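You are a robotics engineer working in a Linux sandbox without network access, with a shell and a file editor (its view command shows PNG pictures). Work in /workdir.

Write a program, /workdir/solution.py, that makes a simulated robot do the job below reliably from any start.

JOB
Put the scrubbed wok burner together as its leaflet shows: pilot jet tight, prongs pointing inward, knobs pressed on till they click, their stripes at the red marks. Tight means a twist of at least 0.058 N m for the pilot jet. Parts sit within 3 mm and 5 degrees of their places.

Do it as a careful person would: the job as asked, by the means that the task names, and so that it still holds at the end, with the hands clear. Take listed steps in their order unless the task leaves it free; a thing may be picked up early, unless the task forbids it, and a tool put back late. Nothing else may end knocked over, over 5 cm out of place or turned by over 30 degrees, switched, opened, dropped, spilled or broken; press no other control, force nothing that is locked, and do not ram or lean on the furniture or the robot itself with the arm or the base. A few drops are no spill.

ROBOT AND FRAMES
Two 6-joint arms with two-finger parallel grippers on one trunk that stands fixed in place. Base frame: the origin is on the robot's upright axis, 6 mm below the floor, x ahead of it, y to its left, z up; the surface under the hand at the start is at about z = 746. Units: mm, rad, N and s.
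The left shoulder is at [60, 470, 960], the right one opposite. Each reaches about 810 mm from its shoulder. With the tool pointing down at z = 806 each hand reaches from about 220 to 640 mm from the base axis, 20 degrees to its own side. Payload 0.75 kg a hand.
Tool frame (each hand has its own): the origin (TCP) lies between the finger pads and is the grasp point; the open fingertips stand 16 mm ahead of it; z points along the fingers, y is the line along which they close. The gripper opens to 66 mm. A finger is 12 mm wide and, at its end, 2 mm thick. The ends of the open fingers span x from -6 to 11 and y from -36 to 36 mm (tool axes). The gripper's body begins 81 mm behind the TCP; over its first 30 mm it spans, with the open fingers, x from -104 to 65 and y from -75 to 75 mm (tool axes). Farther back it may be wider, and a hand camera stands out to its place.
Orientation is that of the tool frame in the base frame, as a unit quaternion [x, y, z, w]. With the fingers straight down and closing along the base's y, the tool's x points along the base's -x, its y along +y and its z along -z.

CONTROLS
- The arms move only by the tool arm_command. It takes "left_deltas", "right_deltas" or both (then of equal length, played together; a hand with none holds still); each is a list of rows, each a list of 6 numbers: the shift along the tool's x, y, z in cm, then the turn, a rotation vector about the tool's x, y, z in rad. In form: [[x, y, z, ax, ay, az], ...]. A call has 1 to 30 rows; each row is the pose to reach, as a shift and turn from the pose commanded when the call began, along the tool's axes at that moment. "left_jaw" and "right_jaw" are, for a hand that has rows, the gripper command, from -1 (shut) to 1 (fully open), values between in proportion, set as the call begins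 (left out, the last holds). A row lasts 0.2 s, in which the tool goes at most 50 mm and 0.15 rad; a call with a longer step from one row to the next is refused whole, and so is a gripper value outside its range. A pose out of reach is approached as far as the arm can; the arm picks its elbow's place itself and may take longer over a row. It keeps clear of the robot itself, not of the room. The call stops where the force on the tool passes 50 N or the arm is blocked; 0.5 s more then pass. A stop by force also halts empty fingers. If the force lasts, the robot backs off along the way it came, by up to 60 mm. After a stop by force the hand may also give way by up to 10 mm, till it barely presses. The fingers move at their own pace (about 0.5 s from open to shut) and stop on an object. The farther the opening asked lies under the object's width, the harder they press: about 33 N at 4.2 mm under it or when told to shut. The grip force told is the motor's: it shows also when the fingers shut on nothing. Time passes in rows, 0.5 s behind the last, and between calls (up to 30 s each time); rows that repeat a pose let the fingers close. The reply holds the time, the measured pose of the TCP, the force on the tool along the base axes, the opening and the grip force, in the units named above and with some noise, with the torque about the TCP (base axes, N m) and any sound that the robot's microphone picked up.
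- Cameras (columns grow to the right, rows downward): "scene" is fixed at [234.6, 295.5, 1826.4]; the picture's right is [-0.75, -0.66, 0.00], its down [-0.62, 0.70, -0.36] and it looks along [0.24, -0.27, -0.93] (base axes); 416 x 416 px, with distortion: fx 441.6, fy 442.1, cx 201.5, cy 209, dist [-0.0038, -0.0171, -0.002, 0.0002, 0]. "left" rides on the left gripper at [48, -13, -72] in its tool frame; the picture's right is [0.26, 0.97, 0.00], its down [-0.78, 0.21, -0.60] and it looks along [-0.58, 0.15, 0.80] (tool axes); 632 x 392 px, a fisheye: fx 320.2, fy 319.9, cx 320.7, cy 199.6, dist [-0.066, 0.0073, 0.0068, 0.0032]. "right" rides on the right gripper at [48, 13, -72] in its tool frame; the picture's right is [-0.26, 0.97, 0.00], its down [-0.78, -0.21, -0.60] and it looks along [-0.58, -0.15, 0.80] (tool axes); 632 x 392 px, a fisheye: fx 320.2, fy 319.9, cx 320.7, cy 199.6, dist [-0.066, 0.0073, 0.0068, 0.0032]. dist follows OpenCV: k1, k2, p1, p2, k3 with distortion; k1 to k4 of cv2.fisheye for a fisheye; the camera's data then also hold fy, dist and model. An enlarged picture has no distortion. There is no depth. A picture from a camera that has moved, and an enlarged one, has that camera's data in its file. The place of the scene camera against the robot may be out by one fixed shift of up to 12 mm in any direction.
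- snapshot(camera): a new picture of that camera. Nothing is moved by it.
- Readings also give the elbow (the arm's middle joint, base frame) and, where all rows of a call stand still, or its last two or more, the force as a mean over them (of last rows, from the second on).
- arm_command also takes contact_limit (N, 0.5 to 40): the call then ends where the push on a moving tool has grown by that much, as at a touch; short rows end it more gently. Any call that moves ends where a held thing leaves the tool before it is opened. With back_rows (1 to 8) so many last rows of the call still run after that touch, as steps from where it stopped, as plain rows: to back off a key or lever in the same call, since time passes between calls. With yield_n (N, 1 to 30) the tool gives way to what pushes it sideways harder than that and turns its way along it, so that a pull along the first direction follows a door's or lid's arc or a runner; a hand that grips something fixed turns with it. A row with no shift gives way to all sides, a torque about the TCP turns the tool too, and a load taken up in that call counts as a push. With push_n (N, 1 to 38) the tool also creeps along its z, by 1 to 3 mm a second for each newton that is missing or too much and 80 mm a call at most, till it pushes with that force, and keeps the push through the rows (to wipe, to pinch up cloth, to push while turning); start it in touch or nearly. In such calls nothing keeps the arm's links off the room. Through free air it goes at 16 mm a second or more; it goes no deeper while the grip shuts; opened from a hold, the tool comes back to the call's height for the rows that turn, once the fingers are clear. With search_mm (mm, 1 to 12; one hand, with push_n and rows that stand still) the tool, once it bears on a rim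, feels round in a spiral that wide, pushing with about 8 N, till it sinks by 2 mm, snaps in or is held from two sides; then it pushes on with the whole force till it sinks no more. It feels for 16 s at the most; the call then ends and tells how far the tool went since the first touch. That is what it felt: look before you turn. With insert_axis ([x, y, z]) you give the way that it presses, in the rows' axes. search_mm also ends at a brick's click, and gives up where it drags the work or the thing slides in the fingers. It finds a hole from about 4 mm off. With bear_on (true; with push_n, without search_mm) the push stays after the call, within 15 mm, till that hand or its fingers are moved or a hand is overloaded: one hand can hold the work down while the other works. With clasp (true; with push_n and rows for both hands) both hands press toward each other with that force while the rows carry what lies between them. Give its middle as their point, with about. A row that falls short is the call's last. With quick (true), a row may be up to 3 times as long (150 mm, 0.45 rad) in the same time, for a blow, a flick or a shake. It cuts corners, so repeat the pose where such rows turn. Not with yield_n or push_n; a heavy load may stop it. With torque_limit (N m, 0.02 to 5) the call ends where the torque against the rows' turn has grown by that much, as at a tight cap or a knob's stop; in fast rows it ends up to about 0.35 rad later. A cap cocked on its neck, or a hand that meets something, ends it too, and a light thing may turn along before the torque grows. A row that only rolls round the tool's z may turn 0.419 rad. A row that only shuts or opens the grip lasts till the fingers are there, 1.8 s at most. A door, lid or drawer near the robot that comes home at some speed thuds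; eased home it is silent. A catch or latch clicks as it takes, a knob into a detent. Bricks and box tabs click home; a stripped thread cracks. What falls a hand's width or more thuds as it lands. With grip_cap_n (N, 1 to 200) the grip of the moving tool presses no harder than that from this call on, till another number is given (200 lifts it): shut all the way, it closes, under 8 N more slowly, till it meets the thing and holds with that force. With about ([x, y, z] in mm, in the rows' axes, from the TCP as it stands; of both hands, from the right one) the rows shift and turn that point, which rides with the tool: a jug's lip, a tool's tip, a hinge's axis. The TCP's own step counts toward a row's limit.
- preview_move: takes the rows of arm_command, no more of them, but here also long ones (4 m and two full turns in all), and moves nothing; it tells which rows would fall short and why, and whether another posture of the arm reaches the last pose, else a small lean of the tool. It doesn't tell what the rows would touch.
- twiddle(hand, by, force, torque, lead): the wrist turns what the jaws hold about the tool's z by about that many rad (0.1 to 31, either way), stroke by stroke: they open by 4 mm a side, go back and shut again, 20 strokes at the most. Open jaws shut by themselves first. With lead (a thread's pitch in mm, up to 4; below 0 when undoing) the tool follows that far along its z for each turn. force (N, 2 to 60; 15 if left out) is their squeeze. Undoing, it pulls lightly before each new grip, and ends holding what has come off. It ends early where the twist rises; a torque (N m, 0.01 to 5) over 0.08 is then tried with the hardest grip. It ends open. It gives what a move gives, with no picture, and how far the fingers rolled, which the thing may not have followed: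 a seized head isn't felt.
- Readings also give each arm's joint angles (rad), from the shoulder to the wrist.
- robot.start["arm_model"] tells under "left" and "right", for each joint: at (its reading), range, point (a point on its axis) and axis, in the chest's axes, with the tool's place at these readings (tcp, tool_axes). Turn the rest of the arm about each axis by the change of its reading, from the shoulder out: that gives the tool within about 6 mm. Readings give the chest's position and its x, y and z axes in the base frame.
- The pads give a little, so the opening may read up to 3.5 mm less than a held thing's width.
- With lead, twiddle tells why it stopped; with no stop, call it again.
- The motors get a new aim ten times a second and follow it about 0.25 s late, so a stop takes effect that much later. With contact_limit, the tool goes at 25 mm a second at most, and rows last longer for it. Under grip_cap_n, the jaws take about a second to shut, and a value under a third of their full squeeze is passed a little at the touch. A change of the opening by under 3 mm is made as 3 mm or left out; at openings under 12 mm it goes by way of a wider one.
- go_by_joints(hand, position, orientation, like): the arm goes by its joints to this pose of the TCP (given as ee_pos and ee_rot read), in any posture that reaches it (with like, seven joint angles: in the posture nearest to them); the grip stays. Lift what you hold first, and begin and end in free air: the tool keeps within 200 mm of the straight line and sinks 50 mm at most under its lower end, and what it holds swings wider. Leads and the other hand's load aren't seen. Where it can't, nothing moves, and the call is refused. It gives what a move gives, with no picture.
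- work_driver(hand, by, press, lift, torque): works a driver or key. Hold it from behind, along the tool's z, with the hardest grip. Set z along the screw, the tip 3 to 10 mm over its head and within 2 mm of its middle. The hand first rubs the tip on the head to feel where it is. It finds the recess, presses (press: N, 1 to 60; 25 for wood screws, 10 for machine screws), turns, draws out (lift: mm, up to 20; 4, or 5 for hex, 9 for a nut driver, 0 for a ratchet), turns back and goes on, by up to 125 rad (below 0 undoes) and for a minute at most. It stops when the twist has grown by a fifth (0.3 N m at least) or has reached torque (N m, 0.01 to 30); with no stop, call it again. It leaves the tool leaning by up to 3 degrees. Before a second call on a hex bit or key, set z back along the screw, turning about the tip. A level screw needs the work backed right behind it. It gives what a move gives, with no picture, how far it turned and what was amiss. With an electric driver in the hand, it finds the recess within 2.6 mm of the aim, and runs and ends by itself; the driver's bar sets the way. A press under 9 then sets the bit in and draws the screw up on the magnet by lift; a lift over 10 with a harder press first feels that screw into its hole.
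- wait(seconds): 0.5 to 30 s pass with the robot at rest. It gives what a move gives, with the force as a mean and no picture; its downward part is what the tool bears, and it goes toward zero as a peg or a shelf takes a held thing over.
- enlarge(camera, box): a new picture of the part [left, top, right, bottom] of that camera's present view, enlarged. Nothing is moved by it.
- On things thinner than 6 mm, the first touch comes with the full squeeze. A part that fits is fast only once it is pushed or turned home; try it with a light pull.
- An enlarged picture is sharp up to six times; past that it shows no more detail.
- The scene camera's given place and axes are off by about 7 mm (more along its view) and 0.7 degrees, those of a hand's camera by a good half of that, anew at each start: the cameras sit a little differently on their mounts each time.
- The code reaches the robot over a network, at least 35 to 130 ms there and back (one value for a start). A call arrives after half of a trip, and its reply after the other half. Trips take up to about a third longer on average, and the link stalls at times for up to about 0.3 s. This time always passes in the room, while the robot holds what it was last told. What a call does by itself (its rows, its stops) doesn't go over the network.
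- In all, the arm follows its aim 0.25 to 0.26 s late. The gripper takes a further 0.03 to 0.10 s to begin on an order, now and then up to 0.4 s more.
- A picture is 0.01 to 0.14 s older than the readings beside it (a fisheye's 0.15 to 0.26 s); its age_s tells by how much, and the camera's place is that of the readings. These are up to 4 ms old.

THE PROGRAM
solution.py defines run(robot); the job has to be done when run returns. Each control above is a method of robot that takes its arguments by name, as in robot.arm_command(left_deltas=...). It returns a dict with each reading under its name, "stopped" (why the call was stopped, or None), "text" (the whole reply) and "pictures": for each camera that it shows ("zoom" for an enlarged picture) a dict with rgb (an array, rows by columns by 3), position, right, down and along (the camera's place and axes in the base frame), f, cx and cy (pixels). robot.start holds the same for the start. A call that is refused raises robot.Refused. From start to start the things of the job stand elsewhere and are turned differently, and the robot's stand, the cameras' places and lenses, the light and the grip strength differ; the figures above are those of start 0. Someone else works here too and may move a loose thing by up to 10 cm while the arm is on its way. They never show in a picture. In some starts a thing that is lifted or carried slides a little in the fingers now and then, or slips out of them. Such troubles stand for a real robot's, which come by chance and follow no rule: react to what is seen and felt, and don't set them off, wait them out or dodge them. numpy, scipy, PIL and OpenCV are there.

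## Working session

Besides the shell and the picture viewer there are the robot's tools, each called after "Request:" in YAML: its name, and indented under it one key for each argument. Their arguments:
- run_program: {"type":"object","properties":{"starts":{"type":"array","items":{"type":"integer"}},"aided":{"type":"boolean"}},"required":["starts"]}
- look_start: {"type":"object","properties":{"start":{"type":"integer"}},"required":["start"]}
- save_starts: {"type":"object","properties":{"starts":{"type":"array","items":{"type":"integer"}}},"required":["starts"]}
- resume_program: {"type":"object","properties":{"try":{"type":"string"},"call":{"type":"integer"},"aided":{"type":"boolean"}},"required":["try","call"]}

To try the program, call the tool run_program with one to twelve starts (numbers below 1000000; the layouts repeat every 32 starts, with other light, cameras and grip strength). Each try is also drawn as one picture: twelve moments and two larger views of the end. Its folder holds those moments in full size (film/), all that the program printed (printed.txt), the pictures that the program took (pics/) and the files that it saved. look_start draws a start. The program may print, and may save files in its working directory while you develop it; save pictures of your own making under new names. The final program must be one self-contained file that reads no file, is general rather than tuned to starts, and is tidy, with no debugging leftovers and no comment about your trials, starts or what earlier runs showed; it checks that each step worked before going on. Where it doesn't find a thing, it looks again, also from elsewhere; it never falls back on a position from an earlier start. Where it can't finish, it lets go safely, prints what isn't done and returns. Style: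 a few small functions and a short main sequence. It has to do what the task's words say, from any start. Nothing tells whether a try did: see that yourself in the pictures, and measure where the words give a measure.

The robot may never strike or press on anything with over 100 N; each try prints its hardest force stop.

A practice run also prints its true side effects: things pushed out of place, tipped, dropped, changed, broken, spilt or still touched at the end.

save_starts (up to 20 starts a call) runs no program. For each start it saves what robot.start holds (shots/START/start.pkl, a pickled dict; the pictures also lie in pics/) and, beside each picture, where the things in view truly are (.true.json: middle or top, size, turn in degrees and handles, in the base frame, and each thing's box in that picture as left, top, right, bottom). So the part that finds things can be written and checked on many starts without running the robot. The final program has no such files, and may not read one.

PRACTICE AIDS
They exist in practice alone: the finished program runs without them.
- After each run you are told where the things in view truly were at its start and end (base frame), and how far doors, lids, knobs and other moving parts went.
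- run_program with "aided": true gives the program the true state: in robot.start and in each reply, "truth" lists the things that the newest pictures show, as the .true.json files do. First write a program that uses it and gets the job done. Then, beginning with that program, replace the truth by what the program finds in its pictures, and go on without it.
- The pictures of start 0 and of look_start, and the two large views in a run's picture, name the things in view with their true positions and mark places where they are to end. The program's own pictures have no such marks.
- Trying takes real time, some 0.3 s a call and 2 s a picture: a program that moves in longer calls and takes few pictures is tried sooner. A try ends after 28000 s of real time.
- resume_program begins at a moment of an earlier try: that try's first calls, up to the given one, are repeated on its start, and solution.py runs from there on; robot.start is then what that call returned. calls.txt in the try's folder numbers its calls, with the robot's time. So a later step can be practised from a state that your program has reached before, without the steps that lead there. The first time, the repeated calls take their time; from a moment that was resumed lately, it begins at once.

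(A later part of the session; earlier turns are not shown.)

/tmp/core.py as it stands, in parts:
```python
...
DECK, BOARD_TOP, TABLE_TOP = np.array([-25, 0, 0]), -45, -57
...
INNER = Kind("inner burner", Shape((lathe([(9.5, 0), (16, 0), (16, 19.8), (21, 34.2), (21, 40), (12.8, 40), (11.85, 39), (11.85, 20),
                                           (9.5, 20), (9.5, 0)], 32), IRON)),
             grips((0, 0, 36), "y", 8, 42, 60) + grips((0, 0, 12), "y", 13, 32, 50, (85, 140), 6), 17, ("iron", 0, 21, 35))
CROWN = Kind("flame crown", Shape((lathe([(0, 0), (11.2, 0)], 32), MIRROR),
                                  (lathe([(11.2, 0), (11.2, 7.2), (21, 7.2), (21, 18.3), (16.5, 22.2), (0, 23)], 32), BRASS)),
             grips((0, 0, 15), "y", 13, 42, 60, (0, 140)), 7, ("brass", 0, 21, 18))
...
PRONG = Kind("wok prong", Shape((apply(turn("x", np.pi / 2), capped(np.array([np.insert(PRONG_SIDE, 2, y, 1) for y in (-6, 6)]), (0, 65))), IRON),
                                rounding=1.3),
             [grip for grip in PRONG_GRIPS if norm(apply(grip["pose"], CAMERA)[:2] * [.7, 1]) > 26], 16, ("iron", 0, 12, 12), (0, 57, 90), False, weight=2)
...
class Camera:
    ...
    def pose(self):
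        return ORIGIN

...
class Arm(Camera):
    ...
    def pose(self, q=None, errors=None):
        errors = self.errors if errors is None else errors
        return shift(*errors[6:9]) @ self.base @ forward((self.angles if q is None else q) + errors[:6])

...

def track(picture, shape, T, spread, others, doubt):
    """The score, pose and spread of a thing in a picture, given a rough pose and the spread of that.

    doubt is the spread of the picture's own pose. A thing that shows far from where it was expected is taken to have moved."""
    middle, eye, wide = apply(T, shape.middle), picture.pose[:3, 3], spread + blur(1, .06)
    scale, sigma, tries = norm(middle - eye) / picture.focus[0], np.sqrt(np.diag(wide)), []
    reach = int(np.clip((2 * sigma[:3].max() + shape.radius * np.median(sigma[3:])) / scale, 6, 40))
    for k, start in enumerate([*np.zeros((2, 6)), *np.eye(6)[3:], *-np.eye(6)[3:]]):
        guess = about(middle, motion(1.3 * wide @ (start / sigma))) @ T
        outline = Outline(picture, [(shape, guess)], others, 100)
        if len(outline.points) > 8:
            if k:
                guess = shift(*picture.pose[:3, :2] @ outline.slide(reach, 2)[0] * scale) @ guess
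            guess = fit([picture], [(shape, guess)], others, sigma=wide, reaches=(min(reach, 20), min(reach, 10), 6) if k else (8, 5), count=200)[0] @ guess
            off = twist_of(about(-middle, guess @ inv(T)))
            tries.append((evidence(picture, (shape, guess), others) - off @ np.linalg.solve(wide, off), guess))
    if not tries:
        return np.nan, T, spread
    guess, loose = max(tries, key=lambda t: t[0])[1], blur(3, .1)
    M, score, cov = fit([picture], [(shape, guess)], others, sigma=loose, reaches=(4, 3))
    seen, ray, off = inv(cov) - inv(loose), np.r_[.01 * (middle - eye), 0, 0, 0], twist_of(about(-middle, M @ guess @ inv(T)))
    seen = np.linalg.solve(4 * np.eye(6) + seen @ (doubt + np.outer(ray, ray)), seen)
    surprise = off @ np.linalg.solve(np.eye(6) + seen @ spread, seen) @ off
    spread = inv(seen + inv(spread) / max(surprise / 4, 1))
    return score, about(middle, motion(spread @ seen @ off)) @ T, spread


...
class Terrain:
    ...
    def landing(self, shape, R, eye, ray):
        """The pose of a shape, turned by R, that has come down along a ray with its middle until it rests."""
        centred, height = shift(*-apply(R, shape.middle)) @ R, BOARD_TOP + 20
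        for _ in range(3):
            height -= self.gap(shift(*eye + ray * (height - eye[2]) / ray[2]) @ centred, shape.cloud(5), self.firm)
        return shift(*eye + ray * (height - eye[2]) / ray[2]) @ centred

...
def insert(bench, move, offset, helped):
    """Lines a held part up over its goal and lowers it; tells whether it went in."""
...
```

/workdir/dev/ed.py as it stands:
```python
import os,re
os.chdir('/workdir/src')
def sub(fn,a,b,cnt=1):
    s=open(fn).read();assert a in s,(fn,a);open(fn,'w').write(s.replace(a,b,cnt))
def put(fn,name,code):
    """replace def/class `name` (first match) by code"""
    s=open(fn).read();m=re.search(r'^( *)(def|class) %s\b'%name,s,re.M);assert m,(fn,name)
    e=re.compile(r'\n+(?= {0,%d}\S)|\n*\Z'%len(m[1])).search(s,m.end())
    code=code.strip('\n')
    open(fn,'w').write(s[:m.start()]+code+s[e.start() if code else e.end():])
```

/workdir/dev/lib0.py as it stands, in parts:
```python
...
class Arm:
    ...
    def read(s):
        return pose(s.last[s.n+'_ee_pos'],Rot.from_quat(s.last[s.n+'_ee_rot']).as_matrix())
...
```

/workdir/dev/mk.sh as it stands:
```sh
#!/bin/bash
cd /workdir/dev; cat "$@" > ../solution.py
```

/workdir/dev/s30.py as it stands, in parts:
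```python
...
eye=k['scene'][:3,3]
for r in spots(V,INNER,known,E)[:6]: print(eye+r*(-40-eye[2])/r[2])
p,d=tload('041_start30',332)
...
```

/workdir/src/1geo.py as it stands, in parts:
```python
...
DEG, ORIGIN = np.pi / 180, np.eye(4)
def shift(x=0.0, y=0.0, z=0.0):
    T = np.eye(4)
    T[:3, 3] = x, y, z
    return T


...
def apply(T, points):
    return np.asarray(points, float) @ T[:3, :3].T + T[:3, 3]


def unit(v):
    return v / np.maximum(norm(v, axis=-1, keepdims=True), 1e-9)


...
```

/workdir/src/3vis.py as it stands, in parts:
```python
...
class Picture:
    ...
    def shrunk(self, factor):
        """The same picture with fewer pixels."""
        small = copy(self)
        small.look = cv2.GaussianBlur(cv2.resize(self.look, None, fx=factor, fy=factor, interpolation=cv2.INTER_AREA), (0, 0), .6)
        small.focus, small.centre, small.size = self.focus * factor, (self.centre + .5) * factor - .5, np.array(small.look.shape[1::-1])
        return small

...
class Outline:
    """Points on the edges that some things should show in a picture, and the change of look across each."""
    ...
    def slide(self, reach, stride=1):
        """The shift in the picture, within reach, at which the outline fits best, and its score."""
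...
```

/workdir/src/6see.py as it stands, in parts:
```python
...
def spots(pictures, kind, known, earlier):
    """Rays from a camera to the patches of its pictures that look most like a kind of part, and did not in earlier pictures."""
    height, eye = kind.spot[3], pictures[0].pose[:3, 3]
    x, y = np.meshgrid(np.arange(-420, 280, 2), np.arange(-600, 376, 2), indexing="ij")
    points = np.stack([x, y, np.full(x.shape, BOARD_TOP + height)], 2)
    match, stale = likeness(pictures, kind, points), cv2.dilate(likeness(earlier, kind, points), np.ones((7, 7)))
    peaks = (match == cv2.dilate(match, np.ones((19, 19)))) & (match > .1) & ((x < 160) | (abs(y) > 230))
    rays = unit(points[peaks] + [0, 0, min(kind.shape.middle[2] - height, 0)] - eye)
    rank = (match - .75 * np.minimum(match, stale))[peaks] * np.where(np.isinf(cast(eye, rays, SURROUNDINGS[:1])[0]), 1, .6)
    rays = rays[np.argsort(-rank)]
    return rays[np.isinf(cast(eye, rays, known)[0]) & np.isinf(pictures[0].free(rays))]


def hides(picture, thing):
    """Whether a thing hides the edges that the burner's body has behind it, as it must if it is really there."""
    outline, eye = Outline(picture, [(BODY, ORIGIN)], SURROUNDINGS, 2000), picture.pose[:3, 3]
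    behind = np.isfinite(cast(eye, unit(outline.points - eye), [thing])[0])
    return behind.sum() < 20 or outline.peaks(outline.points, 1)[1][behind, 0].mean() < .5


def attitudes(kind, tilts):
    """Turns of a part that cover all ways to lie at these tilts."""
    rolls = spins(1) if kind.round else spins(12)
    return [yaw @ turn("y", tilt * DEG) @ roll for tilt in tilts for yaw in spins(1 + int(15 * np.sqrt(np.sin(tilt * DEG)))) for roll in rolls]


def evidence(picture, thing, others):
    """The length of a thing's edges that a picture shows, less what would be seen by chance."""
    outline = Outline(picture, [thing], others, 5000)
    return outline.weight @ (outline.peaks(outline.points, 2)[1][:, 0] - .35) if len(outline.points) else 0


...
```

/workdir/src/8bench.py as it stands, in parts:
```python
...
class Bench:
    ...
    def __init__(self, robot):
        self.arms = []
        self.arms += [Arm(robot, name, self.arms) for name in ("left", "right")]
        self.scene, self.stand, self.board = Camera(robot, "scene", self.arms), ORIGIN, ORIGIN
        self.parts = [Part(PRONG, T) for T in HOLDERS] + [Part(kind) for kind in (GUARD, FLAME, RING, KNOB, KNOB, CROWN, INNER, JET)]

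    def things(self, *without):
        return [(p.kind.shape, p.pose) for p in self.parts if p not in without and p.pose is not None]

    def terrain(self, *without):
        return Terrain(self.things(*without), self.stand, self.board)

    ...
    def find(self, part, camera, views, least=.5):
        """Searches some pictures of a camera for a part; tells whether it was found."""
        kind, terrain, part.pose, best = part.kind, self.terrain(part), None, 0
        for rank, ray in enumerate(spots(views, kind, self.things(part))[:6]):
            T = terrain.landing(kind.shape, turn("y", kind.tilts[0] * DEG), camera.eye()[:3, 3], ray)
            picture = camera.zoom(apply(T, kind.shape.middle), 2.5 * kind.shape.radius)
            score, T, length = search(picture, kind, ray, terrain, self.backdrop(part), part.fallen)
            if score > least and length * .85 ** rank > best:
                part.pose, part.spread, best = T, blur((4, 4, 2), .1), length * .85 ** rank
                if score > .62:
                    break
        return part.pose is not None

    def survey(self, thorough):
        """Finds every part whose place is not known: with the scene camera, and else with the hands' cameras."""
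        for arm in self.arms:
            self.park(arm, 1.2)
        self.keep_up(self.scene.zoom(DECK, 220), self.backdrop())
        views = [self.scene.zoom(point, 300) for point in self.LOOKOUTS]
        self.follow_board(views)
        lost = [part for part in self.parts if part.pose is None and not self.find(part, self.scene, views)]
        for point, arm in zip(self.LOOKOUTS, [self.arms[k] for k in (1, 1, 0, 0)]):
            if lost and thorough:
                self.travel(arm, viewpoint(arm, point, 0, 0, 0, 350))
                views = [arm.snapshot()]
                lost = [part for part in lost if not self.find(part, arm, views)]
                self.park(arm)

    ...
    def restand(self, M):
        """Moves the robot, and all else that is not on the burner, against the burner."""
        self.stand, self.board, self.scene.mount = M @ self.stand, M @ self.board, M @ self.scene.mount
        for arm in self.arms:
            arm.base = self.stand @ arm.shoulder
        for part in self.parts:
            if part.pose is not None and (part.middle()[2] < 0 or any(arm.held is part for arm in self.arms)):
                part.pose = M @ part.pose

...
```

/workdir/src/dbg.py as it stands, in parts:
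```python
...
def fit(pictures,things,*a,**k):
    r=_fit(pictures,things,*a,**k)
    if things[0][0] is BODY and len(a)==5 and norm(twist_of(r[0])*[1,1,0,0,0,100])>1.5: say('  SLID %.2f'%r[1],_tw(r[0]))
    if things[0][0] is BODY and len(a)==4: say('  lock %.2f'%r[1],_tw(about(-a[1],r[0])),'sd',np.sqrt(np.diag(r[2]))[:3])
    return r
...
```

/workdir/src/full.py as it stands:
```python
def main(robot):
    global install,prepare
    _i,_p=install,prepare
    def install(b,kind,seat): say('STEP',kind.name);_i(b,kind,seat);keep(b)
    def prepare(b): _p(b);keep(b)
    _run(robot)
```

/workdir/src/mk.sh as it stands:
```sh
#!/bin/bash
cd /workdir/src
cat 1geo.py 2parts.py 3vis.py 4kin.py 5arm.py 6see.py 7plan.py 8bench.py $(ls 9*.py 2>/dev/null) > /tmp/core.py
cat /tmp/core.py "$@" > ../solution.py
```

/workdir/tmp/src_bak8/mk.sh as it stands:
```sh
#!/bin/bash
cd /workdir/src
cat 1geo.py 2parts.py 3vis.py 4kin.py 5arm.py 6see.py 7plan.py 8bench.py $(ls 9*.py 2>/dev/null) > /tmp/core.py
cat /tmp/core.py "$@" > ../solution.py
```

```bash
cd /workdir; cat > /tmp/e.py <<'E'
import sys;sys.path.insert(0,'/workdir/dev')
from ed import *
put('6see.py','search','''
def matches(rough, fine, shape, turns, ray, terrain, others):
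    """The scores and poses of the best few fits of a shape that lies, turned in one of some ways, about where a ray meets the ground."""
    eye, reach, tries = fine.pose[:3, 3], 26 if shape is PRONG.shape else 13 if rough is fine else 20, []
    for R in turns:
        T = terrain.landing(shape, R, eye, ray)
        scale, outline = norm(apply(T, shape.middle) - eye) / rough.focus[0], Outline(rough, [(shape, T)], others, 60)
        if len(outline.points) > 8:
            pixels, score = outline.slide(int(reach / scale), max(1, round(reach / 16 / scale)))
            tries.append((score, shift(*rough.pose[:3, :2] @ pixels * scale) @ T))
    for picture, keep, reaches in ((rough, 10, (12, 7) if rough is fine else (6, 4, 3)), (fine, 4, (9, 5, 3))):
        best, tries = sorted(tries, key=lambda t: -t[0])[:keep], []
        for _, T in best:
            T = terrain.landing(shape, T, eye, unit(apply(T, shape.middle) - eye))
            M, score, _ = fit([picture], [(shape, T)], others, sigma=(3, 3, 1, .15, .15, .15), reaches=reaches, count=200)
            tries.append((score, M @ T))
    return tries


def search(picture, kind, ray, terrain, others, fallen):
    """The score, pose and evidence of a part that lies, any way up, about where a ray meets the ground.

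    A good fit in a usual attitude settles the matter; but a crown that may have fallen looks much the same upside down."""
    shape, found = kind.shape, []
    coarse = picture.shrunk(min((BOARD_TOP - picture.pose[2, 3]) / ray[2] / picture.focus[0] / np.sqrt(shape.radius / 25), 1))
    for tilts, rough, trust in (([180] * (fallen and kind is CROWN), picture, 1), (kind.tilts, picture, 1),
                                (range(0, 181 if kind.weight < 3 else 31, 30 if kind.weight < 3 else 15), coarse, .8)):
        found += [(score, T, trust * evidence(picture, (shape, T), others))
                  for score, T in matches(rough, picture, shape, attitudes(kind, tilts), ray, terrain, others) if hides(picture, (shape, T))]
        best = max(found, key=lambda t: t[2], default=(0, None, 0))
        if best[0] > .66 and tilts is kind.tilts:
            break
    return best
''')
sub('8bench.py','self.scene, self.stand, self.board = Camera(robot, "scene", self.arms), ORIGIN, ORIGIN','self.scene, self.stand, self.board, self.earlier = Camera(robot, "scene", self.arms), ORIGIN, ORIGIN, []')
sub('8bench.py','spots(views, kind, self.things(part))','spots(views, kind, self.things(part), self.earlier)')
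sub('8bench.py','''        lost = [part for part in self.parts if part.pose is None and not self.find(part, self.scene, views)]
''','''        lost = [part for part in self.parts if part.pose is None and not self.find(part, self.scene, views)]
        self.earlier = self.earlier or views * (not lost)
''')
sub('8bench.py','''        for arm in self.arms:
            arm.base = self.stand @ arm.shoulder
''','''        for arm in self.arms:
            arm.base = self.stand @ arm.shoulder
        for picture in self.earlier:
            picture.pose = self.scene.mount
''')
E
python3 /tmp/e.py; src/mk.sh dbg.py full.py; cd dev; sed -i 's/for p in (k\[.scene.\],k0\[.scene.\])/for p in (k["scene"],)/' s30.py; cat > s31.py <<'E'
exec(open('s30.py').read().split("s,T,l=search")[0])
r=[];t=time.time()
for dx in (-12,0,12):
    for dy in (-12,0,12): r.append(core.search(z,INNER,unit(np.array([-298+dx,-82+dy,-39])-e),ter,oth,True)[0])
print(np.array(r),time.time()-t)
E
OMP_NUM_THREADS=1 python3 s31.py
```

```text
[ 86.72 -81.04 -40.  ]
[-63.43 -79.01 -40.  ]
[-63.43  65.05 -40.  ]
[-418.51 -245.4   -40.  ]
[ 84.69  65.05 -40.  ]
[-292.71  -74.95  -40.  ]
[0.81 0.24 0.81 0.81 0.27 0.25 0.81 0.81 0.8 ] 8.908001899719238
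```

```bash
cd /workdir/dev; cat > s31.py <<'E'
exec(open('s30.py').read().split("s,T,l=search")[0].replace('for r in spots','#'))
src=open('/tmp/core.py').read();a=src.index('def matches(');b=src.index('def track(');code=src[a:b]
for nm,c in (('keep24',code.replace('(rough, 10,','(rough, 24,')),('px12',code.replace('radius / 25','radius / 12')),('px12 k20',code.replace('radius / 25','radius / 12').replace('(rough, 10,','(rough, 20,')),('px16 k16',code.replace('radius / 25','radius / 16').replace('(rough, 10,','(rough, 16,'))):
    exec(c,core.__dict__);r=[];t=time.time()
    for dx in (-12,0,12):
        for dy in (-12,0,12): r.append(core.search(z,INNER,unit(np.array([-298+dx,-82+dy,-39])-e),ter,oth,True)[0])
    print(nm,np.array(r),time.time()-t)
E
OMP_NUM_THREADS=1 python3 s31.py
```

```text
keep24 [0.72 0.81 0.81 0.81 0.8  0.73 0.81 0.81 0.8 ] 10.915172576904297
px12 [0.28 0.29 0.73 0.81 0.23 0.25 0.81 0.81 0.8 ] 6.399547100067139
px12 k20 [0.81 0.8  0.73 0.73 0.73 0.73 0.81 0.81 0.73] 7.654770374298096
px16 k16 [0.81 0.28 0.73 0.73 0.81 0.8  0.73 0.81 0.8 ] 8.054695844650269
```

```bash
cd /workdir; cat > /tmp/e.py <<'E'
import sys;sys.path.insert(0,'/workdir/dev')
from ed import *
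sub('6see.py','(rough, 10,','(rough, 20,');sub('6see.py','radius / 25','radius / 14');sub('6see.py','np.arange(-600, 376, 2)','np.arange(-560, 376, 2)')
sub('8bench.py','self.earlier = self.earlier or views * (not lost)','self.earlier = self.earlier or [copy(view) for view in 2 * views if not lost]')
sub('8bench.py','for picture in self.earlier:','for picture in self.earlier[:len(self.LOOKOUTS)]:')
sub('8bench.py','"""Moves the robot, and all else that is not on the burner, against the burner."""','"""Moves the robot, all else that is not on the burner, and one of the two sets of earlier pictures, against the burner."""')
E
python3 /tmp/e.py; printf 'def main(robot):\n    b=Bench(robot);prepare(b);keep(b);b.parts[-2].pose=None;b.restand(shift(3));b.survey(True);print(b.parts[-2].pose[:3,3])\n' > src/x13.py; src/mk.sh dbg.py x13.py
```

```text
(no output)
```

Request:
run_program:
  starts: [30]
  aided: true

```text
start 30: the program ran to its end; ended at 95 s after 66 calls; force stops 0; side effects: none; picture: runs/042_start30/film.png
truly, at the start (base frame, mm): inner burner middle [557.0, -152.0, 775.0], turned -53.0 degrees; flame crown middle [637.0, -148.0, 766.0], turned 14.0 degrees; burner ring middle [741.0, -281.0, 771.0], turned 111.0 degrees; flame ring middle [603.0, -251.0, 763.0], turned -87.0 degrees; wind guard middle [654.0, 337.0, 778.0], turned -88.0 degrees; wok prong middle [483.0, 368.0, 796.0], turned -87.0 degrees; wok prong middle [486.0, 316.0, 796.0], turned -87.0 degrees; wok prong middle [489.0, 265.0, 796.0], turned -87.0 degrees; wok prong middle [493.0, 213.0, 796.0], turned -87.0 degrees; pilot jet middle [436.0, -74.0, 750.0], turned 31.0 degrees; gas knob middle [454.0, -263.0, 764.0], turned -137.0 degrees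; gas knob middle [511.0, -350.0, 764.0], turned -12.0 degrees; wok burner body middle [613.0, 41.0, 786.0], turned -87.0 degrees; burner board middle [621.0, 41.0, 756.0], turned -87.0 degrees
truly, at the end (base frame, mm): inner burner middle [557.0, -152.0, 775.0], turned -53.0 degrees; flame crown middle [637.0, -148.0, 766.0], turned 14.0 degrees; burner ring middle [741.0, -281.0, 771.0], turned 111.0 degrees; flame ring middle [603.0, -251.0, 763.0], turned -87.0 degrees; wind guard middle [654.0, 337.0, 778.0], turned -88.0 degrees; wok prong middle [483.0, 368.0, 796.0], turned -87.0 degrees; wok prong middle [486.0, 316.0, 796.0], turned -87.0 degrees; wok prong middle [489.0, 265.0, 796.0], turned -87.0 degrees; wok prong middle [493.0, 213.0, 796.0], turned -87.0 degrees; pilot jet middle [436.0, -74.0, 750.0], turned 31.0 degrees; gas knob middle [454.0, -263.0, 764.0], turned -137.0 degrees; gas knob middle [511.0, -350.0, 764.0], turned -12.0 degrees
[ -84.6 -189.3  -44.8]
real 100 s
```

```bash
cd /workdir; src/mk.sh dbg.py full.py; rm -rf runs/01[2-9]*/pics runs/02*/pics
```

```text
(no output)
```

Request:
run_program:
  starts: [30,37,33,34,36,38,39,40,42,45,52,61]
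  aided: true

```text
start 30: the program ran to its end; ended at 1657 s after 1119 calls; force stops 0; side effects: none; picture: runs/043_start30/film.png
truly, at the start (base frame, mm): inner burner middle [557.0, -152.0, 775.0], turned -53.0 degrees; flame crown middle [637.0, -148.0, 766.0], turned 14.0 degrees; burner ring middle [741.0, -281.0, 771.0], turned 111.0 degrees; flame ring middle [603.0, -251.0, 763.0], turned -87.0 degrees; wind guard middle [654.0, 337.0, 778.0], turned -88.0 degrees; wok prong middle [483.0, 368.0, 796.0], turned -87.0 degrees; wok prong middle [486.0, 316.0, 796.0], turned -87.0 degrees; wok prong middle [489.0, 265.0, 796.0], turned -87.0 degrees; wok prong middle [493.0, 213.0, 796.0], turned -87.0 degrees; pilot jet middle [436.0, -74.0, 750.0], turned 31.0 degrees; gas knob middle [454.0, -263.0, 764.0], turned -137.0 degrees; gas knob middle [511.0, -350.0, 764.0], turned -12.0 degrees; wok burner body middle [613.0, 41.0, 786.0], turned -87.0 degrees; burner board middle [621.0, 41.0, 756.0], turned -87.0 degrees
truly, at the end (base frame, mm): inner burner middle [597.0, 29.0, 820.0], turned 119.0 degrees; flame crown middle [597.0, 28.0, 843.0], turned -38.0 degrees; burner ring middle [598.0, 30.0, 816.0], turned 177.0 degrees; flame ring middle [597.0, 30.0, 834.0], turned -130.0 degrees; wind guard middle [598.0, 30.0, 823.0], turned -79.0 degrees; wok prong middle [540.0, -32.0, 841.0], turned -43.0 degrees; wok prong middle [654.0, 91.0, 841.0], turned 137.0 degrees; wok prong middle [536.0, 87.0, 841.0], turned -132.0 degrees; wok prong middle [659.0, -27.0, 841.0], turned 46.0 degrees; pilot jet middle [533.0, 28.0, 823.0], turned -148.0 degrees; gas knob middle [468.0, -25.0, 819.0], turned -89.0 degrees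; gas knob middle [464.0, 75.0, 819.0], turned -87.0 degrees; staff t-shirt middle [538.0, 570.0, 786.0], its own corners (two of the hem, then the upper outer ends) [[444.0, 555.0, 747.0], [547.0, 589.0, 744.0], [465.0, 436.0, 754.0], [465.0, 625.0, 744.0]], the middle of its top edge [650.0, 544.0, 747.0], 12% lying open
real 2154 s

start 37: the program ran to its end; ended at 1145 s after 807 calls; force stops 0; side effects: none; picture: runs/043_start37/film.png
truly, at the start (base frame, mm): inner burner middle [461.0, -169.0, 765.0], turned 94.0 degrees; flame crown middle [620.0, -133.0, 757.0], turned 2.0 degrees; burner ring middle [692.0, -296.0, 762.0], turned 34.0 degrees; flame ring middle [506.0, -262.0, 753.0], turned -88.0 degrees; wind guard middle [566.0, 290.0, 768.0], turned -45.0 degrees; wok prong middle [407.0, 360.0, 786.0], turned -88.0 degrees; wok prong middle [408.0, 308.0, 786.0], turned -88.0 degrees; wok prong middle [410.0, 257.0, 786.0], turned -88.0 degrees; wok prong middle [411.0, 205.0, 786.0], turned -88.0 degrees; pilot jet middle [313.0, -37.0, 741.0], turned 169.0 degrees; gas knob middle [316.0, -232.0, 748.0], turned 66.0 degrees; gas knob middle [380.0, -271.0, 760.0], turned -71.0 degrees; wok burner body middle [526.0, 29.0, 777.0], turned -88.0 degrees; burner board middle [533.0, 29.0, 746.0], turned -88.0 degrees
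truly, at the end (base frame, mm): inner burner middle [543.0, 30.0, 810.0], turned -168.0 degrees; flame crown middle [543.0, 31.0, 834.0], turned 1.0 degrees; burner ring middle [543.0, 28.0, 807.0], turned 81.0 degrees; flame ring middle [544.0, 27.0, 824.0], turned 10.0 degrees; wind guard middle [544.0, 30.0, 813.0], turned -164.0 degrees; wok prong middle [483.0, 86.0, 831.0], turned -134.0 degrees; wok prong middle [486.0, -31.0, 831.0], turned -44.0 degrees; wok prong middle [604.0, -29.0, 831.0], turned 46.0 degrees; wok prong middle [600.0, 89.0, 831.0], turned 136.0 degrees; pilot jet middle [479.0, 27.0, 813.0], turned 179.0 degrees; gas knob middle [411.0, 76.0, 809.0], turned -87.0 degrees; gas knob middle [414.0, -24.0, 809.0], turned -91.0 degrees; staff t-shirt middle [468.0, 560.0, 777.0], its own corners (two of the hem, then the upper outer ends) [[374.0, 548.0, 738.0], [478.0, 579.0, 735.0], [391.0, 428.0, 745.0], [397.0, 618.0, 734.0]], the middle of its top edge [579.0, 530.0, 738.0], 12% lying open
real 1567 s

start 33: the program ran to its end; ended at 1349 s after 953 calls; force stops 0; side effects: none; picture: runs/043_start33/film.png
truly, at the start (base frame, mm): inner burner middle [506.0, -155.0, 777.0], turned -92.0 degrees; flame crown middle [651.0, -164.0, 769.0], turned 26.0 degrees; burner ring middle [656.0, -299.0, 774.0], turned 84.0 degrees; flame ring middle [512.0, -280.0, 765.0], turned -92.0 degrees; wind guard middle [586.0, 264.0, 780.0], turned 170.0 degrees; wok prong middle [448.0, 347.0, 798.0], turned -92.0 degrees; wok prong middle [446.0, 295.0, 798.0], turned -92.0 degrees; wok prong middle [445.0, 243.0, 798.0], turned -92.0 degrees; wok prong middle [443.0, 191.0, 798.0], turned -92.0 degrees; pilot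 jet middle [396.0, -173.0, 765.0], turned 48.0 degrees; gas knob middle [405.0, -238.0, 772.0], turned -106.0 degrees; gas knob middle [342.0, -279.0, 760.0], turned 120.0 degrees; wok burner body middle [548.0, 9.0, 789.0], turned -92.0 degrees; burner board middle [555.0, 9.0, 758.0], turned -92.0 degrees
truly, at the end (base frame, mm): inner burner middle [559.0, 15.0, 822.0], turned -156.0 degrees; flame crown middle [559.0, 16.0, 846.0], turned 26.0 degrees; burner ring middle [560.0, 15.0, 819.0], turned 155.0 degrees; flame ring middle [559.0, 15.0, 836.0], turned -179.0 degrees; wind guard middle [558.0, 15.0, 825.0], turned -169.0 degrees; wok prong middle [503.0, 77.0, 843.0], turned -139.0 degrees; wok prong middle [497.0, -42.0, 843.0], turned -49.0 degrees; wok prong middle [615.0, -48.0, 843.0], turned 41.0 degrees; wok prong middle [622.0, 70.0, 843.0], turned 132.0 degrees; pilot jet middle [495.0, 18.0, 825.0], turned 102.0 degrees; gas knob middle [425.0, -28.0, 821.0], turned -94.0 degrees; gas knob middle [431.0, 72.0, 821.0], turned -93.0 degrees; staff t-shirt middle [520.0, 542.0, 789.0], its own corners (two of the hem, then the upper outer ends) [[425.0, 536.0, 750.0], [531.0, 561.0, 747.0], [436.0, 416.0, 757.0], [452.0, 604.0, 746.0]], the middle of its top edge [630.0, 507.0, 750.0], 12% lying open
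real 1938 s

start 34: the program ran to its end; ended at 1428 s after 1039 calls; force stops 0; side effects: none; picture: runs/043_start34/film.png
truly, at the start (base frame, mm): inner burner middle [483.0, -188.0, 778.0], turned 49.0 degrees; flame crown middle [682.0, -189.0, 769.0], turned 8.0 degrees; burner ring middle [657.0, -375.0, 774.0], turned 164.0 degrees; flame ring middle [514.0, -317.0, 766.0], turned 84.0 degrees; wind guard middle [648.0, 225.0, 781.0], turned -94.0 degrees; wok prong middle [464.0, 322.0, 799.0], turned -94.0 degrees; wok prong middle [461.0, 270.0, 799.0], turned -94.0 degrees; wok prong middle [458.0, 218.0, 799.0], turned -94.0 degrees; wok prong middle [455.0, 166.0, 799.0], turned -94.0 degrees; pilot jet middle [419.0, -143.0, 765.0], turned 143.0 degrees; gas knob middle [321.0, -194.0, 761.0], turned 111.0 degrees; gas knob middle [318.0, -373.0, 759.0], turned -156.0 degrees; wok burner body middle [553.0, -19.0, 789.0], turned -94.0 degrees; burner board middle [560.0, -20.0, 759.0], turned -94.0 degrees
truly, at the end (base frame, mm): inner burner middle [571.0, -20.0, 823.0], turned 152.0 degrees; flame crown middle [571.0, -19.0, 846.0], turned 0.0 degrees; burner ring middle [571.0, -21.0, 819.0], turned -99.0 degrees; flame ring middle [570.0, -22.0, 837.0], turned -102.0 degrees; wind guard middle [572.0, -21.0, 826.0], turned -71.0 degrees; wok prong middle [508.0, -75.0, 844.0], turned -49.0 degrees; wok prong middle [516.0, 42.0, 844.0], turned -139.0 degrees; wok prong middle [634.0, 35.0, 844.0], turned 132.0 degrees; wok prong middle [626.0, -82.0, 844.0], turned 41.0 degrees; pilot jet middle [507.0, -16.0, 826.0], turned -53.0 degrees; gas knob middle [443.0, 38.0, 822.0], turned -92.0 degrees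; gas knob middle [437.0, -62.0, 822.0], turned -95.0 degrees; staff t-shirt middle [543.0, 515.0, 789.0], its own corners (two of the hem, then the upper outer ends) [[449.0, 512.0, 750.0], [555.0, 533.0, 747.0], [455.0, 391.0, 758.0], [478.0, 579.0, 747.0]], the middle of its top edge [652.0, 475.0, 751.0], 12% lying open
real 1926 s

start 36: the program ran to its end; ended at 1477 s after 1036 calls; force stops 0; side effects: none; picture: runs/043_start36/film.png
truly, at the start (base frame, mm): inner burner middle [494.0, -130.0, 765.0], turned -92.0 degrees; flame crown middle [605.0, -128.0, 756.0], turned 160.0 degrees; burner ring middle [714.0, -322.0, 758.0], turned -139.0 degrees; flame ring middle [500.0, -255.0, 753.0], turned -92.0 degrees; wind guard middle [563.0, 264.0, 768.0], turned 92.0 degrees; wok prong middle [438.0, 372.0, 786.0], turned -92.0 degrees; wok prong middle [436.0, 320.0, 786.0], turned -92.0 degrees; wok prong middle [434.0, 268.0, 786.0], turned -92.0 degrees; wok prong middle [433.0, 216.0, 786.0], turned -92.0 degrees; pilot jet middle [349.0, -160.0, 740.0], turned 85.0 degrees; gas knob middle [402.0, -197.0, 760.0], turned -92.0 degrees; gas knob middle [354.0, -261.0, 755.0], turned -101.0 degrees; wok burner body middle [537.0, 34.0, 776.0], turned -92.0 degrees; burner board middle [544.0, 33.0, 746.0], turned -92.0 degrees
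truly, at the end (base frame, mm): inner burner middle [553.0, 35.0, 810.0], turned -154.0 degrees; flame crown middle [554.0, 36.0, 833.0], turned 139.0 degrees; burner ring middle [554.0, 33.0, 806.0], turned -37.0 degrees; flame ring middle [553.0, 34.0, 824.0], turned -169.0 degrees; wind guard middle [553.0, 33.0, 813.0], turned -22.0 degrees; wok prong middle [492.0, -23.0, 831.0], turned -48.0 degrees; wok prong middle [611.0, -27.0, 831.0], turned 41.0 degrees; wok prong middle [496.0, 96.0, 831.0], turned -139.0 degrees; wok prong middle [614.0, 90.0, 831.0], turned 132.0 degrees; pilot jet middle [489.0, 37.0, 813.0], turned -151.0 degrees; gas knob middle [424.0, 90.0, 809.0], turned -89.0 degrees; gas knob middle [420.0, -10.0, 809.0], turned -93.0 degrees; staff t-shirt middle [510.0, 567.0, 776.0], its own corners (two of the hem, then the upper outer ends) [[416.0, 561.0, 737.0], [522.0, 586.0, 734.0], [426.0, 441.0, 744.0], [443.0, 629.0, 734.0]], the middle of its top edge [620.0, 531.0, 737.0], 12% lying open; folded staff t-shirt middle [352.0, 831.0, 762.0], turned -91.0 degrees; folded staff t-shirt middle [346.0, 825.0, 742.0], turned -93.0 degrees
real 2091 s

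start 38: the program ran to its end; ended at 1606 s after 1070 calls; force stops 0; side effects: none; picture: runs/043_start38/film.png
truly, at the start (base frame, mm): inner burner middle [556.0, -119.0, 778.0], turned -96.0 degrees; flame crown middle [682.0, -117.0, 770.0], turned -179.0 degrees; burner ring middle [685.0, -229.0, 775.0], turned -176.0 degrees; flame ring middle [554.0, -245.0, 766.0], turned -96.0 degrees; wind guard middle [673.0, 307.0, 781.0], turned 14.0 degrees; wok prong middle [533.0, 385.0, 799.0], turned -96.0 degrees; wok prong middle [528.0, 333.0, 799.0], turned -96.0 degrees; wok prong middle [523.0, 282.0, 799.0], turned -96.0 degrees; wok prong middle [517.0, 230.0, 799.0], turned -96.0 degrees; pilot jet middle [508.0, -141.0, 766.0], turned -177.0 degrees; gas knob middle [363.0, -172.0, 761.0], turned -169.0 degrees; gas knob middle [403.0, -242.0, 768.0], turned 139.0 degrees; wok burner body middle [609.0, 41.0, 790.0], turned -96.0 degrees; burner board middle [617.0, 40.0, 759.0], turned -96.0 degrees
truly, at the end (base frame, mm): inner burner middle [596.0, 47.0, 823.0], turned 154.0 degrees; flame crown middle [596.0, 47.0, 847.0], turned 111.0 degrees; burner ring middle [595.0, 47.0, 820.0], turned 7.0 degrees; flame ring middle [595.0, 48.0, 837.0], turned 94.0 degrees; wind guard middle [596.0, 47.0, 826.0], turned -1.0 degrees; wok prong middle [543.0, 113.0, 844.0], turned -137.0 degrees; wok prong middle [661.0, 101.0, 844.0], turned 130.0 degrees; wok prong middle [532.0, -5.0, 844.0], turned -50.0 degrees; wok prong middle [650.0, -16.0, 844.0], turned 37.0 degrees; pilot jet middle [532.0, 54.0, 826.0], turned -138.0 degrees; gas knob middle [470.0, 110.0, 822.0], turned -95.0 degrees; gas knob middle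 [461.0, 11.0, 822.0], turned -97.0 degrees
real 2125 s

start 39: the program ran to its end; ended at 1562 s after 1075 calls; force stops 0; side effects: none; picture: runs/043_start39/film.png
truly, at the start (base frame, mm): inner burner middle [505.0, -157.0, 772.0], turned -102.0 degrees; flame crown middle [605.0, -143.0, 763.0], turned 130.0 degrees; burner ring middle [742.0, -242.0, 768.0], turned -165.0 degrees; flame ring middle [559.0, -254.0, 760.0], turned -85.0 degrees; wind guard middle [617.0, 294.0, 775.0], turned -85.0 degrees; wok prong middle [420.0, 361.0, 793.0], turned -85.0 degrees; wok prong middle [425.0, 309.0, 793.0], turned -85.0 degrees; wok prong middle [430.0, 258.0, 793.0], turned -85.0 degrees; wok prong middle [435.0, 206.0, 793.0], turned -85.0 degrees; pilot jet middle [385.0, -130.0, 747.0], turned 172.0 degrees; gas knob middle [429.0, -212.0, 767.0], turned -2.0 degrees; gas knob middle [403.0, -293.0, 755.0], turned -38.0 degrees; wok burner body middle [560.0, 38.0, 783.0], turned -85.0 degrees; burner board middle [568.0, 38.0, 753.0], turned -85.0 degrees
truly, at the end (base frame, mm): inner burner middle [558.0, 57.0, 817.0], turned 29.0 degrees; flame crown middle [558.0, 56.0, 840.0], turned -124.0 degrees; burner ring middle [557.0, 58.0, 813.0], turned 71.0 degrees; flame ring middle [557.0, 58.0, 831.0], turned -138.0 degrees; wind guard middle [559.0, 58.0, 820.0], turned -58.0 degrees; wok prong middle [507.0, -9.0, 838.0], turned -38.0 degrees; wok prong middle [492.0, 109.0, 838.0], turned -127.0 degrees; wok prong middle [624.0, 6.0, 838.0], turned 51.0 degrees; wok prong middle [610.0, 123.0, 838.0], turned 142.0 degrees; pilot jet middle [494.0, 50.0, 820.0], turned 21.0 degrees; gas knob middle [422.0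, 92.0, 816.0], turned -82.0 degrees; gas knob middle [434.0, -8.0, 816.0], turned -84.0 degrees; staff t-shirt middle [468.0, 564.0, 783.0], its own corners (two of the hem, then the upper outer ends) [[375.0, 547.0, 744.0], [477.0, 584.0, 741.0], [400.0, 428.0, 751.0], [394.0, 617.0, 741.0]], the middle of its top edge [582.0, 542.0, 745.0], 12% lying open
real 1999 s

start 40: the program ran to its end; ended at 1681 s after 1175 calls; force stops 0; side effects: none; picture: runs/043_start40/film.png
truly, at the start (base frame, mm): inner burner middle [520.0, -137.0, 763.0], turned 120.0 degrees; flame crown middle [696.0, -161.0, 755.0], turned 90.0 degrees; burner ring middle [745.0, -260.0, 760.0], turned -8.0 degrees; flame ring middle [593.0, -264.0, 751.0], turned -87.0 degrees; wind guard middle [661.0, 291.0, 766.0], turned 92.0 degrees; wok prong middle [480.0, 356.0, 784.0], turned -87.0 degrees; wok prong middle [482.0, 304.0, 784.0], turned -87.0 degrees; wok prong middle [485.0, 252.0, 784.0], turned -87.0 degrees; wok prong middle [487.0, 201.0, 784.0], turned -87.0 degrees; pilot jet middle [422.0, -56.0, 739.0], turned -133.0 degrees; gas knob middle [416.0, -246.0, 746.0], turned 22.0 degrees; gas knob middle [464.0, -306.0, 758.0], turned -74.0 degrees; wok burner body middle [606.0, 27.0, 775.0], turned -87.0 degrees; burner board middle [613.0, 27.0, 744.0], turned -87.0 degrees
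truly, at the end (base frame, mm): inner burner middle [595.0, 20.0, 808.0], turned 78.0 degrees; flame crown middle [595.0, 19.0, 832.0], turned 138.0 degrees; burner ring middle [594.0, 23.0, 805.0], turned 161.0 degrees; flame ring middle [595.0, 24.0, 822.0], turned -136.0 degrees; wind guard middle [595.0, 21.0, 811.0], turned 126.0 degrees; wok prong middle [538.0, -40.0, 829.0], turned -43.0 degrees; wok prong middle [652.0, 82.0, 829.0], turned 137.0 degrees; wok prong middle [533.0, 78.0, 829.0], turned -132.0 degrees; wok prong middle [656.0, -35.0, 829.0], turned 47.0 degrees; pilot jet middle [531.0, 19.0, 811.0], turned -173.0 degrees; gas knob middle [462.0, 67.0, 807.0], turned -87.0 degrees; gas knob middle [465.0, -33.0, 807.0], turned -89.0 degrees; staff t-shirt middle [536.0, 557.0, 775.0], its own corners (two of the hem, then the upper outer ends) [[443.0, 543.0, 736.0], [546.0, 576.0, 733.0], [462.0, 424.0, 743.0], [464.0, 613.0, 732.0]], the middle of its top edge [649.0, 530.0, 736.0], 12% lying open
real 2196 s

start 42: the program ran to its end; ended at 1513 s after 1100 calls; force stops 0; side effects: none; picture: runs/043_start42/film.png
truly, at the start (base frame, mm): inner burner middle [480.0, -112.0, 764.0], turned -89.0 degrees; flame crown middle [540.0, -132.0, 756.0], turned 176.0 degrees; burner ring middle [690.0, -277.0, 760.0], turned 110.0 degrees; flame ring middle [501.0, -245.0, 752.0], turned 76.0 degrees; wind guard middle [653.0, 321.0, 767.0], turned -95.0 degrees; wok prong middle [472.0, 423.0, 785.0], turned -95.0 degrees; wok prong middle [467.0, 371.0, 785.0], turned -95.0 degrees; wok prong middle [463.0, 319.0, 785.0], turned -95.0 degrees; wok prong middle [458.0, 268.0, 785.0], turned -95.0 degrees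; pilot jet middle [402.0, -109.0, 752.0], turned 165.0 degrees; gas knob middle [313.0, -151.0, 747.0], turned -75.0 degrees; gas knob middle [411.0, -187.0, 759.0], turned 91.0 degrees; wok burner body middle [552.0, 79.0, 776.0], turned -95.0 degrees; burner board middle [559.0, 79.0, 745.0], turned -95.0 degrees
truly, at the end (base frame, mm): inner burner middle [569.0, 77.0, 809.0], turned -140.0 degrees; flame crown middle [569.0, 76.0, 833.0], turned -51.0 degrees; burner ring middle [570.0, 77.0, 806.0], turned 101.0 degrees; flame ring middle [570.0, 78.0, 823.0], turned 137.0 degrees; wind guard middle [570.0, 77.0, 812.0], turned 168.0 degrees; wok prong middle [516.0, 142.0, 830.0], turned -140.0 degrees; wok prong middle [623.0, 14.0, 830.0], turned 40.0 degrees; wok prong middle [505.0, 24.0, 830.0], turned -50.0 degrees; wok prong middle [633.0, 131.0, 830.0], turned 130.0 degrees; pilot jet middle [505.0, 83.0, 812.0], turned -42.0 degrees; gas knob middle [434.0, 40.0, 808.0], turned -94.0 degrees; gas knob middle [443.0, 139.0, 808.0], turned -95.0 degrees; staff t-shirt middle [556.0, 614.0, 776.0], its own corners (two of the hem, then the upper outer ends) [[461.0, 613.0, 737.0], [568.0, 632.0, 734.0], [464.0, 492.0, 744.0], [492.0, 679.0, 733.0]], the middle of its top edge [663.0, 571.0, 737.0], 12% lying open; folded staff t-shirt middle [412.0, 886.0, 762.0], turned -94.0 degrees; folded staff t-shirt middle [406.0, 880.0, 742.0], turned -96.0 degrees
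real 2056 s

start 45: the program ran to its end; ended at 1872 s after 1387 calls; force stops 4, the hardest at 56 N; side effects: none; picture: runs/043_start45/film.png
truly, at the start (base frame, mm): inner burner middle [563.0, -151.0, 776.0], turned 80.0 degrees; flame crown middle [685.0, -154.0, 768.0], turned 46.0 degrees; burner ring middle [743.0, -306.0, 773.0], turned 99.0 degrees; flame ring middle [581.0, -264.0, 764.0], turned -87.0 degrees; wind guard middle [632.0, 301.0, 779.0], turned 106.0 degrees; wok prong middle [467.0, 356.0, 797.0], turned -87.0 degrees; wok prong middle [470.0, 304.0, 797.0], turned -87.0 degrees; wok prong middle [472.0, 252.0, 797.0], turned -87.0 degrees; wok prong middle [475.0, 200.0, 797.0], turned -87.0 degrees; pilot jet middle [394.0, -176.0, 751.0], turned 8.0 degrees; gas knob middle [478.0, -214.0, 771.0], turned -87.0 degrees; gas knob middle [403.0, -322.0, 758.0], turned 174.0 degrees; wok burner body middle [594.0, 27.0, 788.0], turned -87.0 degrees; burner board middle [601.0, 27.0, 757.0], turned -87.0 degrees
truly, at the end (base frame, mm): inner burner middle [595.0, 12.0, 821.0], turned 85.0 degrees; flame crown middle [596.0, 11.0, 845.0], turned 85.0 degrees; burner ring middle [596.0, 13.0, 818.0], turned 128.0 degrees; flame ring middle [597.0, 13.0, 835.0], turned -4.0 degrees; wind guard middle [596.0, 12.0, 824.0], turned 27.0 degrees; wok prong middle [538.0, -48.0, 842.0], turned -44.0 degrees; wok prong middle [653.0, 73.0, 842.0], turned 136.0 degrees; wok prong middle [534.0, 70.0, 842.0], turned -133.0 degrees; wok prong middle [656.0, -45.0, 842.0], turned 46.0 degrees; pilot jet middle [531.0, 11.0, 824.0], turned 140.0 degrees; gas knob middle [463.0, 60.0, 820.0], turned -87.0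 degrees; gas knob middle [465.0, -40.0, 820.0], turned 93.0 degrees; staff t-shirt middle [523.0, 557.0, 788.0], its own corners (two of the hem, then the upper outer ends) [[430.0, 543.0, 749.0], [533.0, 576.0, 746.0], [450.0, 423.0, 756.0], [451.0, 613.0, 745.0]], the middle of its top edge [636.0, 530.0, 749.0], 12% lying open
Stopped because the right arm was stopped. Not in place: gas knob
real 2517 s

start 52: the program ran to its end; ended at 1351 s after 978 calls; force stops 0; side effects: none; picture: runs/043_start52/film.png
truly, at the start (base frame, mm): inner burner middle [504.0, -147.0, 764.0], turned -113.0 degrees; flame crown middle [600.0, -195.0, 756.0], turned -121.0 degrees; burner ring middle [693.0, -311.0, 761.0], turned -157.0 degrees; flame ring middle [527.0, -356.0, 752.0], turned -154.0 degrees; wind guard middle [585.0, 296.0, 767.0], turned 177.0 degrees; wok prong middle [409.0, 339.0, 785.0], turned -87.0 degrees; wok prong middle [411.0, 287.0, 785.0], turned -87.0 degrees; wok prong middle [414.0, 235.0, 785.0], turned -87.0 degrees; wok prong middle [416.0, 183.0, 785.0], turned -87.0 degrees; pilot jet middle [447.0, -129.0, 752.0], turned -82.0 degrees; gas knob middle [342.0, -191.0, 747.0], turned -26.0 degrees; gas knob middle [371.0, -301.0, 754.0], turned 26.0 degrees; wok burner body middle [534.0, 9.0, 776.0], turned -87.0 degrees; burner board middle [541.0, 9.0, 745.0], turned -87.0 degrees
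truly, at the end (base frame, mm): inner burner middle [547.0, 15.0, 809.0], turned 154.0 degrees; flame crown middle [547.0, 16.0, 833.0], turned -146.0 degrees; burner ring middle [547.0, 14.0, 806.0], turned -100.0 degrees; flame ring middle [547.0, 14.0, 823.0], turned 24.0 degrees; wind guard middle [546.0, 14.0, 812.0], turned 65.0 degrees; wok prong middle [488.0, -46.0, 830.0], turned -45.0 degrees; wok prong middle [607.0, -44.0, 830.0], turned 44.0 degrees; wok prong middle [487.0, 73.0, 830.0], turned -135.0 degrees; wok prong middle [605.0, 74.0, 830.0], turned 135.0 degrees; pilot jet middle [483.0, 14.0, 812.0], turned -150.0 degrees; gas knob middle [416.0, 64.0, 808.0], turned -89.0 degrees; gas knob middle [416.0, -36.0, 808.0], turned -89.0 degrees; folded staff t-shirt middle [288.0, 789.0, 761.0], turned -86.0 degrees; staff t-shirt middle [466.0, 539.0, 776.0], its own corners (two of the hem, then the upper outer ends) [[373.0, 526.0, 737.0], [476.0, 559.0, 734.0], [392.0, 406.0, 744.0], [394.0, 596.0, 733.0]], the middle of its top edge [579.0, 511.0, 737.0], 12% lying open; folded staff t-shirt middle [283.0, 783.0, 742.0], turned -89.0 degrees
real 1887 s

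start 61: the program ran to its end; ended at 1563 s after 1135 calls; force stops 0; side effects: none; picture: runs/043_start61/film.png
truly, at the start (base frame, mm): inner burner middle [533.0, -39.0, 763.0], turned -84.0 degrees; flame crown middle [608.0, -66.0, 755.0], turned -143.0 degrees; burner ring middle [746.0, -208.0, 758.0], turned 174.0 degrees; flame ring middle [588.0, -197.0, 751.0], turned -155.0 degrees; wind guard middle [561.0, 424.0, 766.0], turned -173.0 degrees; wok prong middle [407.0, 450.0, 784.0], turned -84.0 degrees; wok prong middle [412.0, 399.0, 784.0], turned -84.0 degrees; wok prong middle [418.0, 347.0, 784.0], turned -84.0 degrees; wok prong middle [424.0, 295.0, 784.0], turned -84.0 degrees; pilot jet middle [342.0, 11.0, 739.0], turned -42.0 degrees; gas knob middle [394.0, -112.0, 746.0], turned 98.0 degrees; gas knob middle [371.0, -174.0, 746.0], turned -17.0 degrees; wok burner body middle [552.0, 129.0, 775.0], turned -84.0 degrees; burner board middle [560.0, 130.0, 744.0], turned -84.0 degrees
truly, at the end (base frame, mm): inner burner middle [570.0, 130.0, 808.0], turned 78.0 degrees; flame crown middle [570.0, 130.0, 832.0], turned -6.0 degrees; burner ring middle [570.0, 131.0, 805.0], turned 161.0 degrees; flame ring middle [570.0, 131.0, 822.0], turned -156.0 degrees; wind guard middle [570.0, 131.0, 811.0], turned 177.0 degrees; wok prong middle [504.0, 183.0, 829.0], turned -129.0 degrees; wok prong middle [517.0, 66.0, 829.0], turned -38.0 degrees; wok prong middle [635.0, 78.0, 829.0], turned 50.0 degrees; wok prong middle [623.0, 196.0, 829.0], turned 141.0 degrees; pilot jet middle [506.0, 124.0, 811.0], turned -153.0 degrees; gas knob middle [434.0, 167.0, 807.0], turned -83.0 degrees; gas knob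 middle [444.0, 67.0, 807.0], turned -81.0 degrees; staff t-shirt middle [451.0, 654.0, 775.0], its own corners (two of the hem, then the upper outer ends) [[358.0, 635.0, 736.0], [460.0, 674.0, 733.0], [385.0, 516.0, 743.0], [376.0, 706.0, 732.0]], the middle of its top edge [565.0, 633.0, 736.0], 12% lying open
real 1989 s
```

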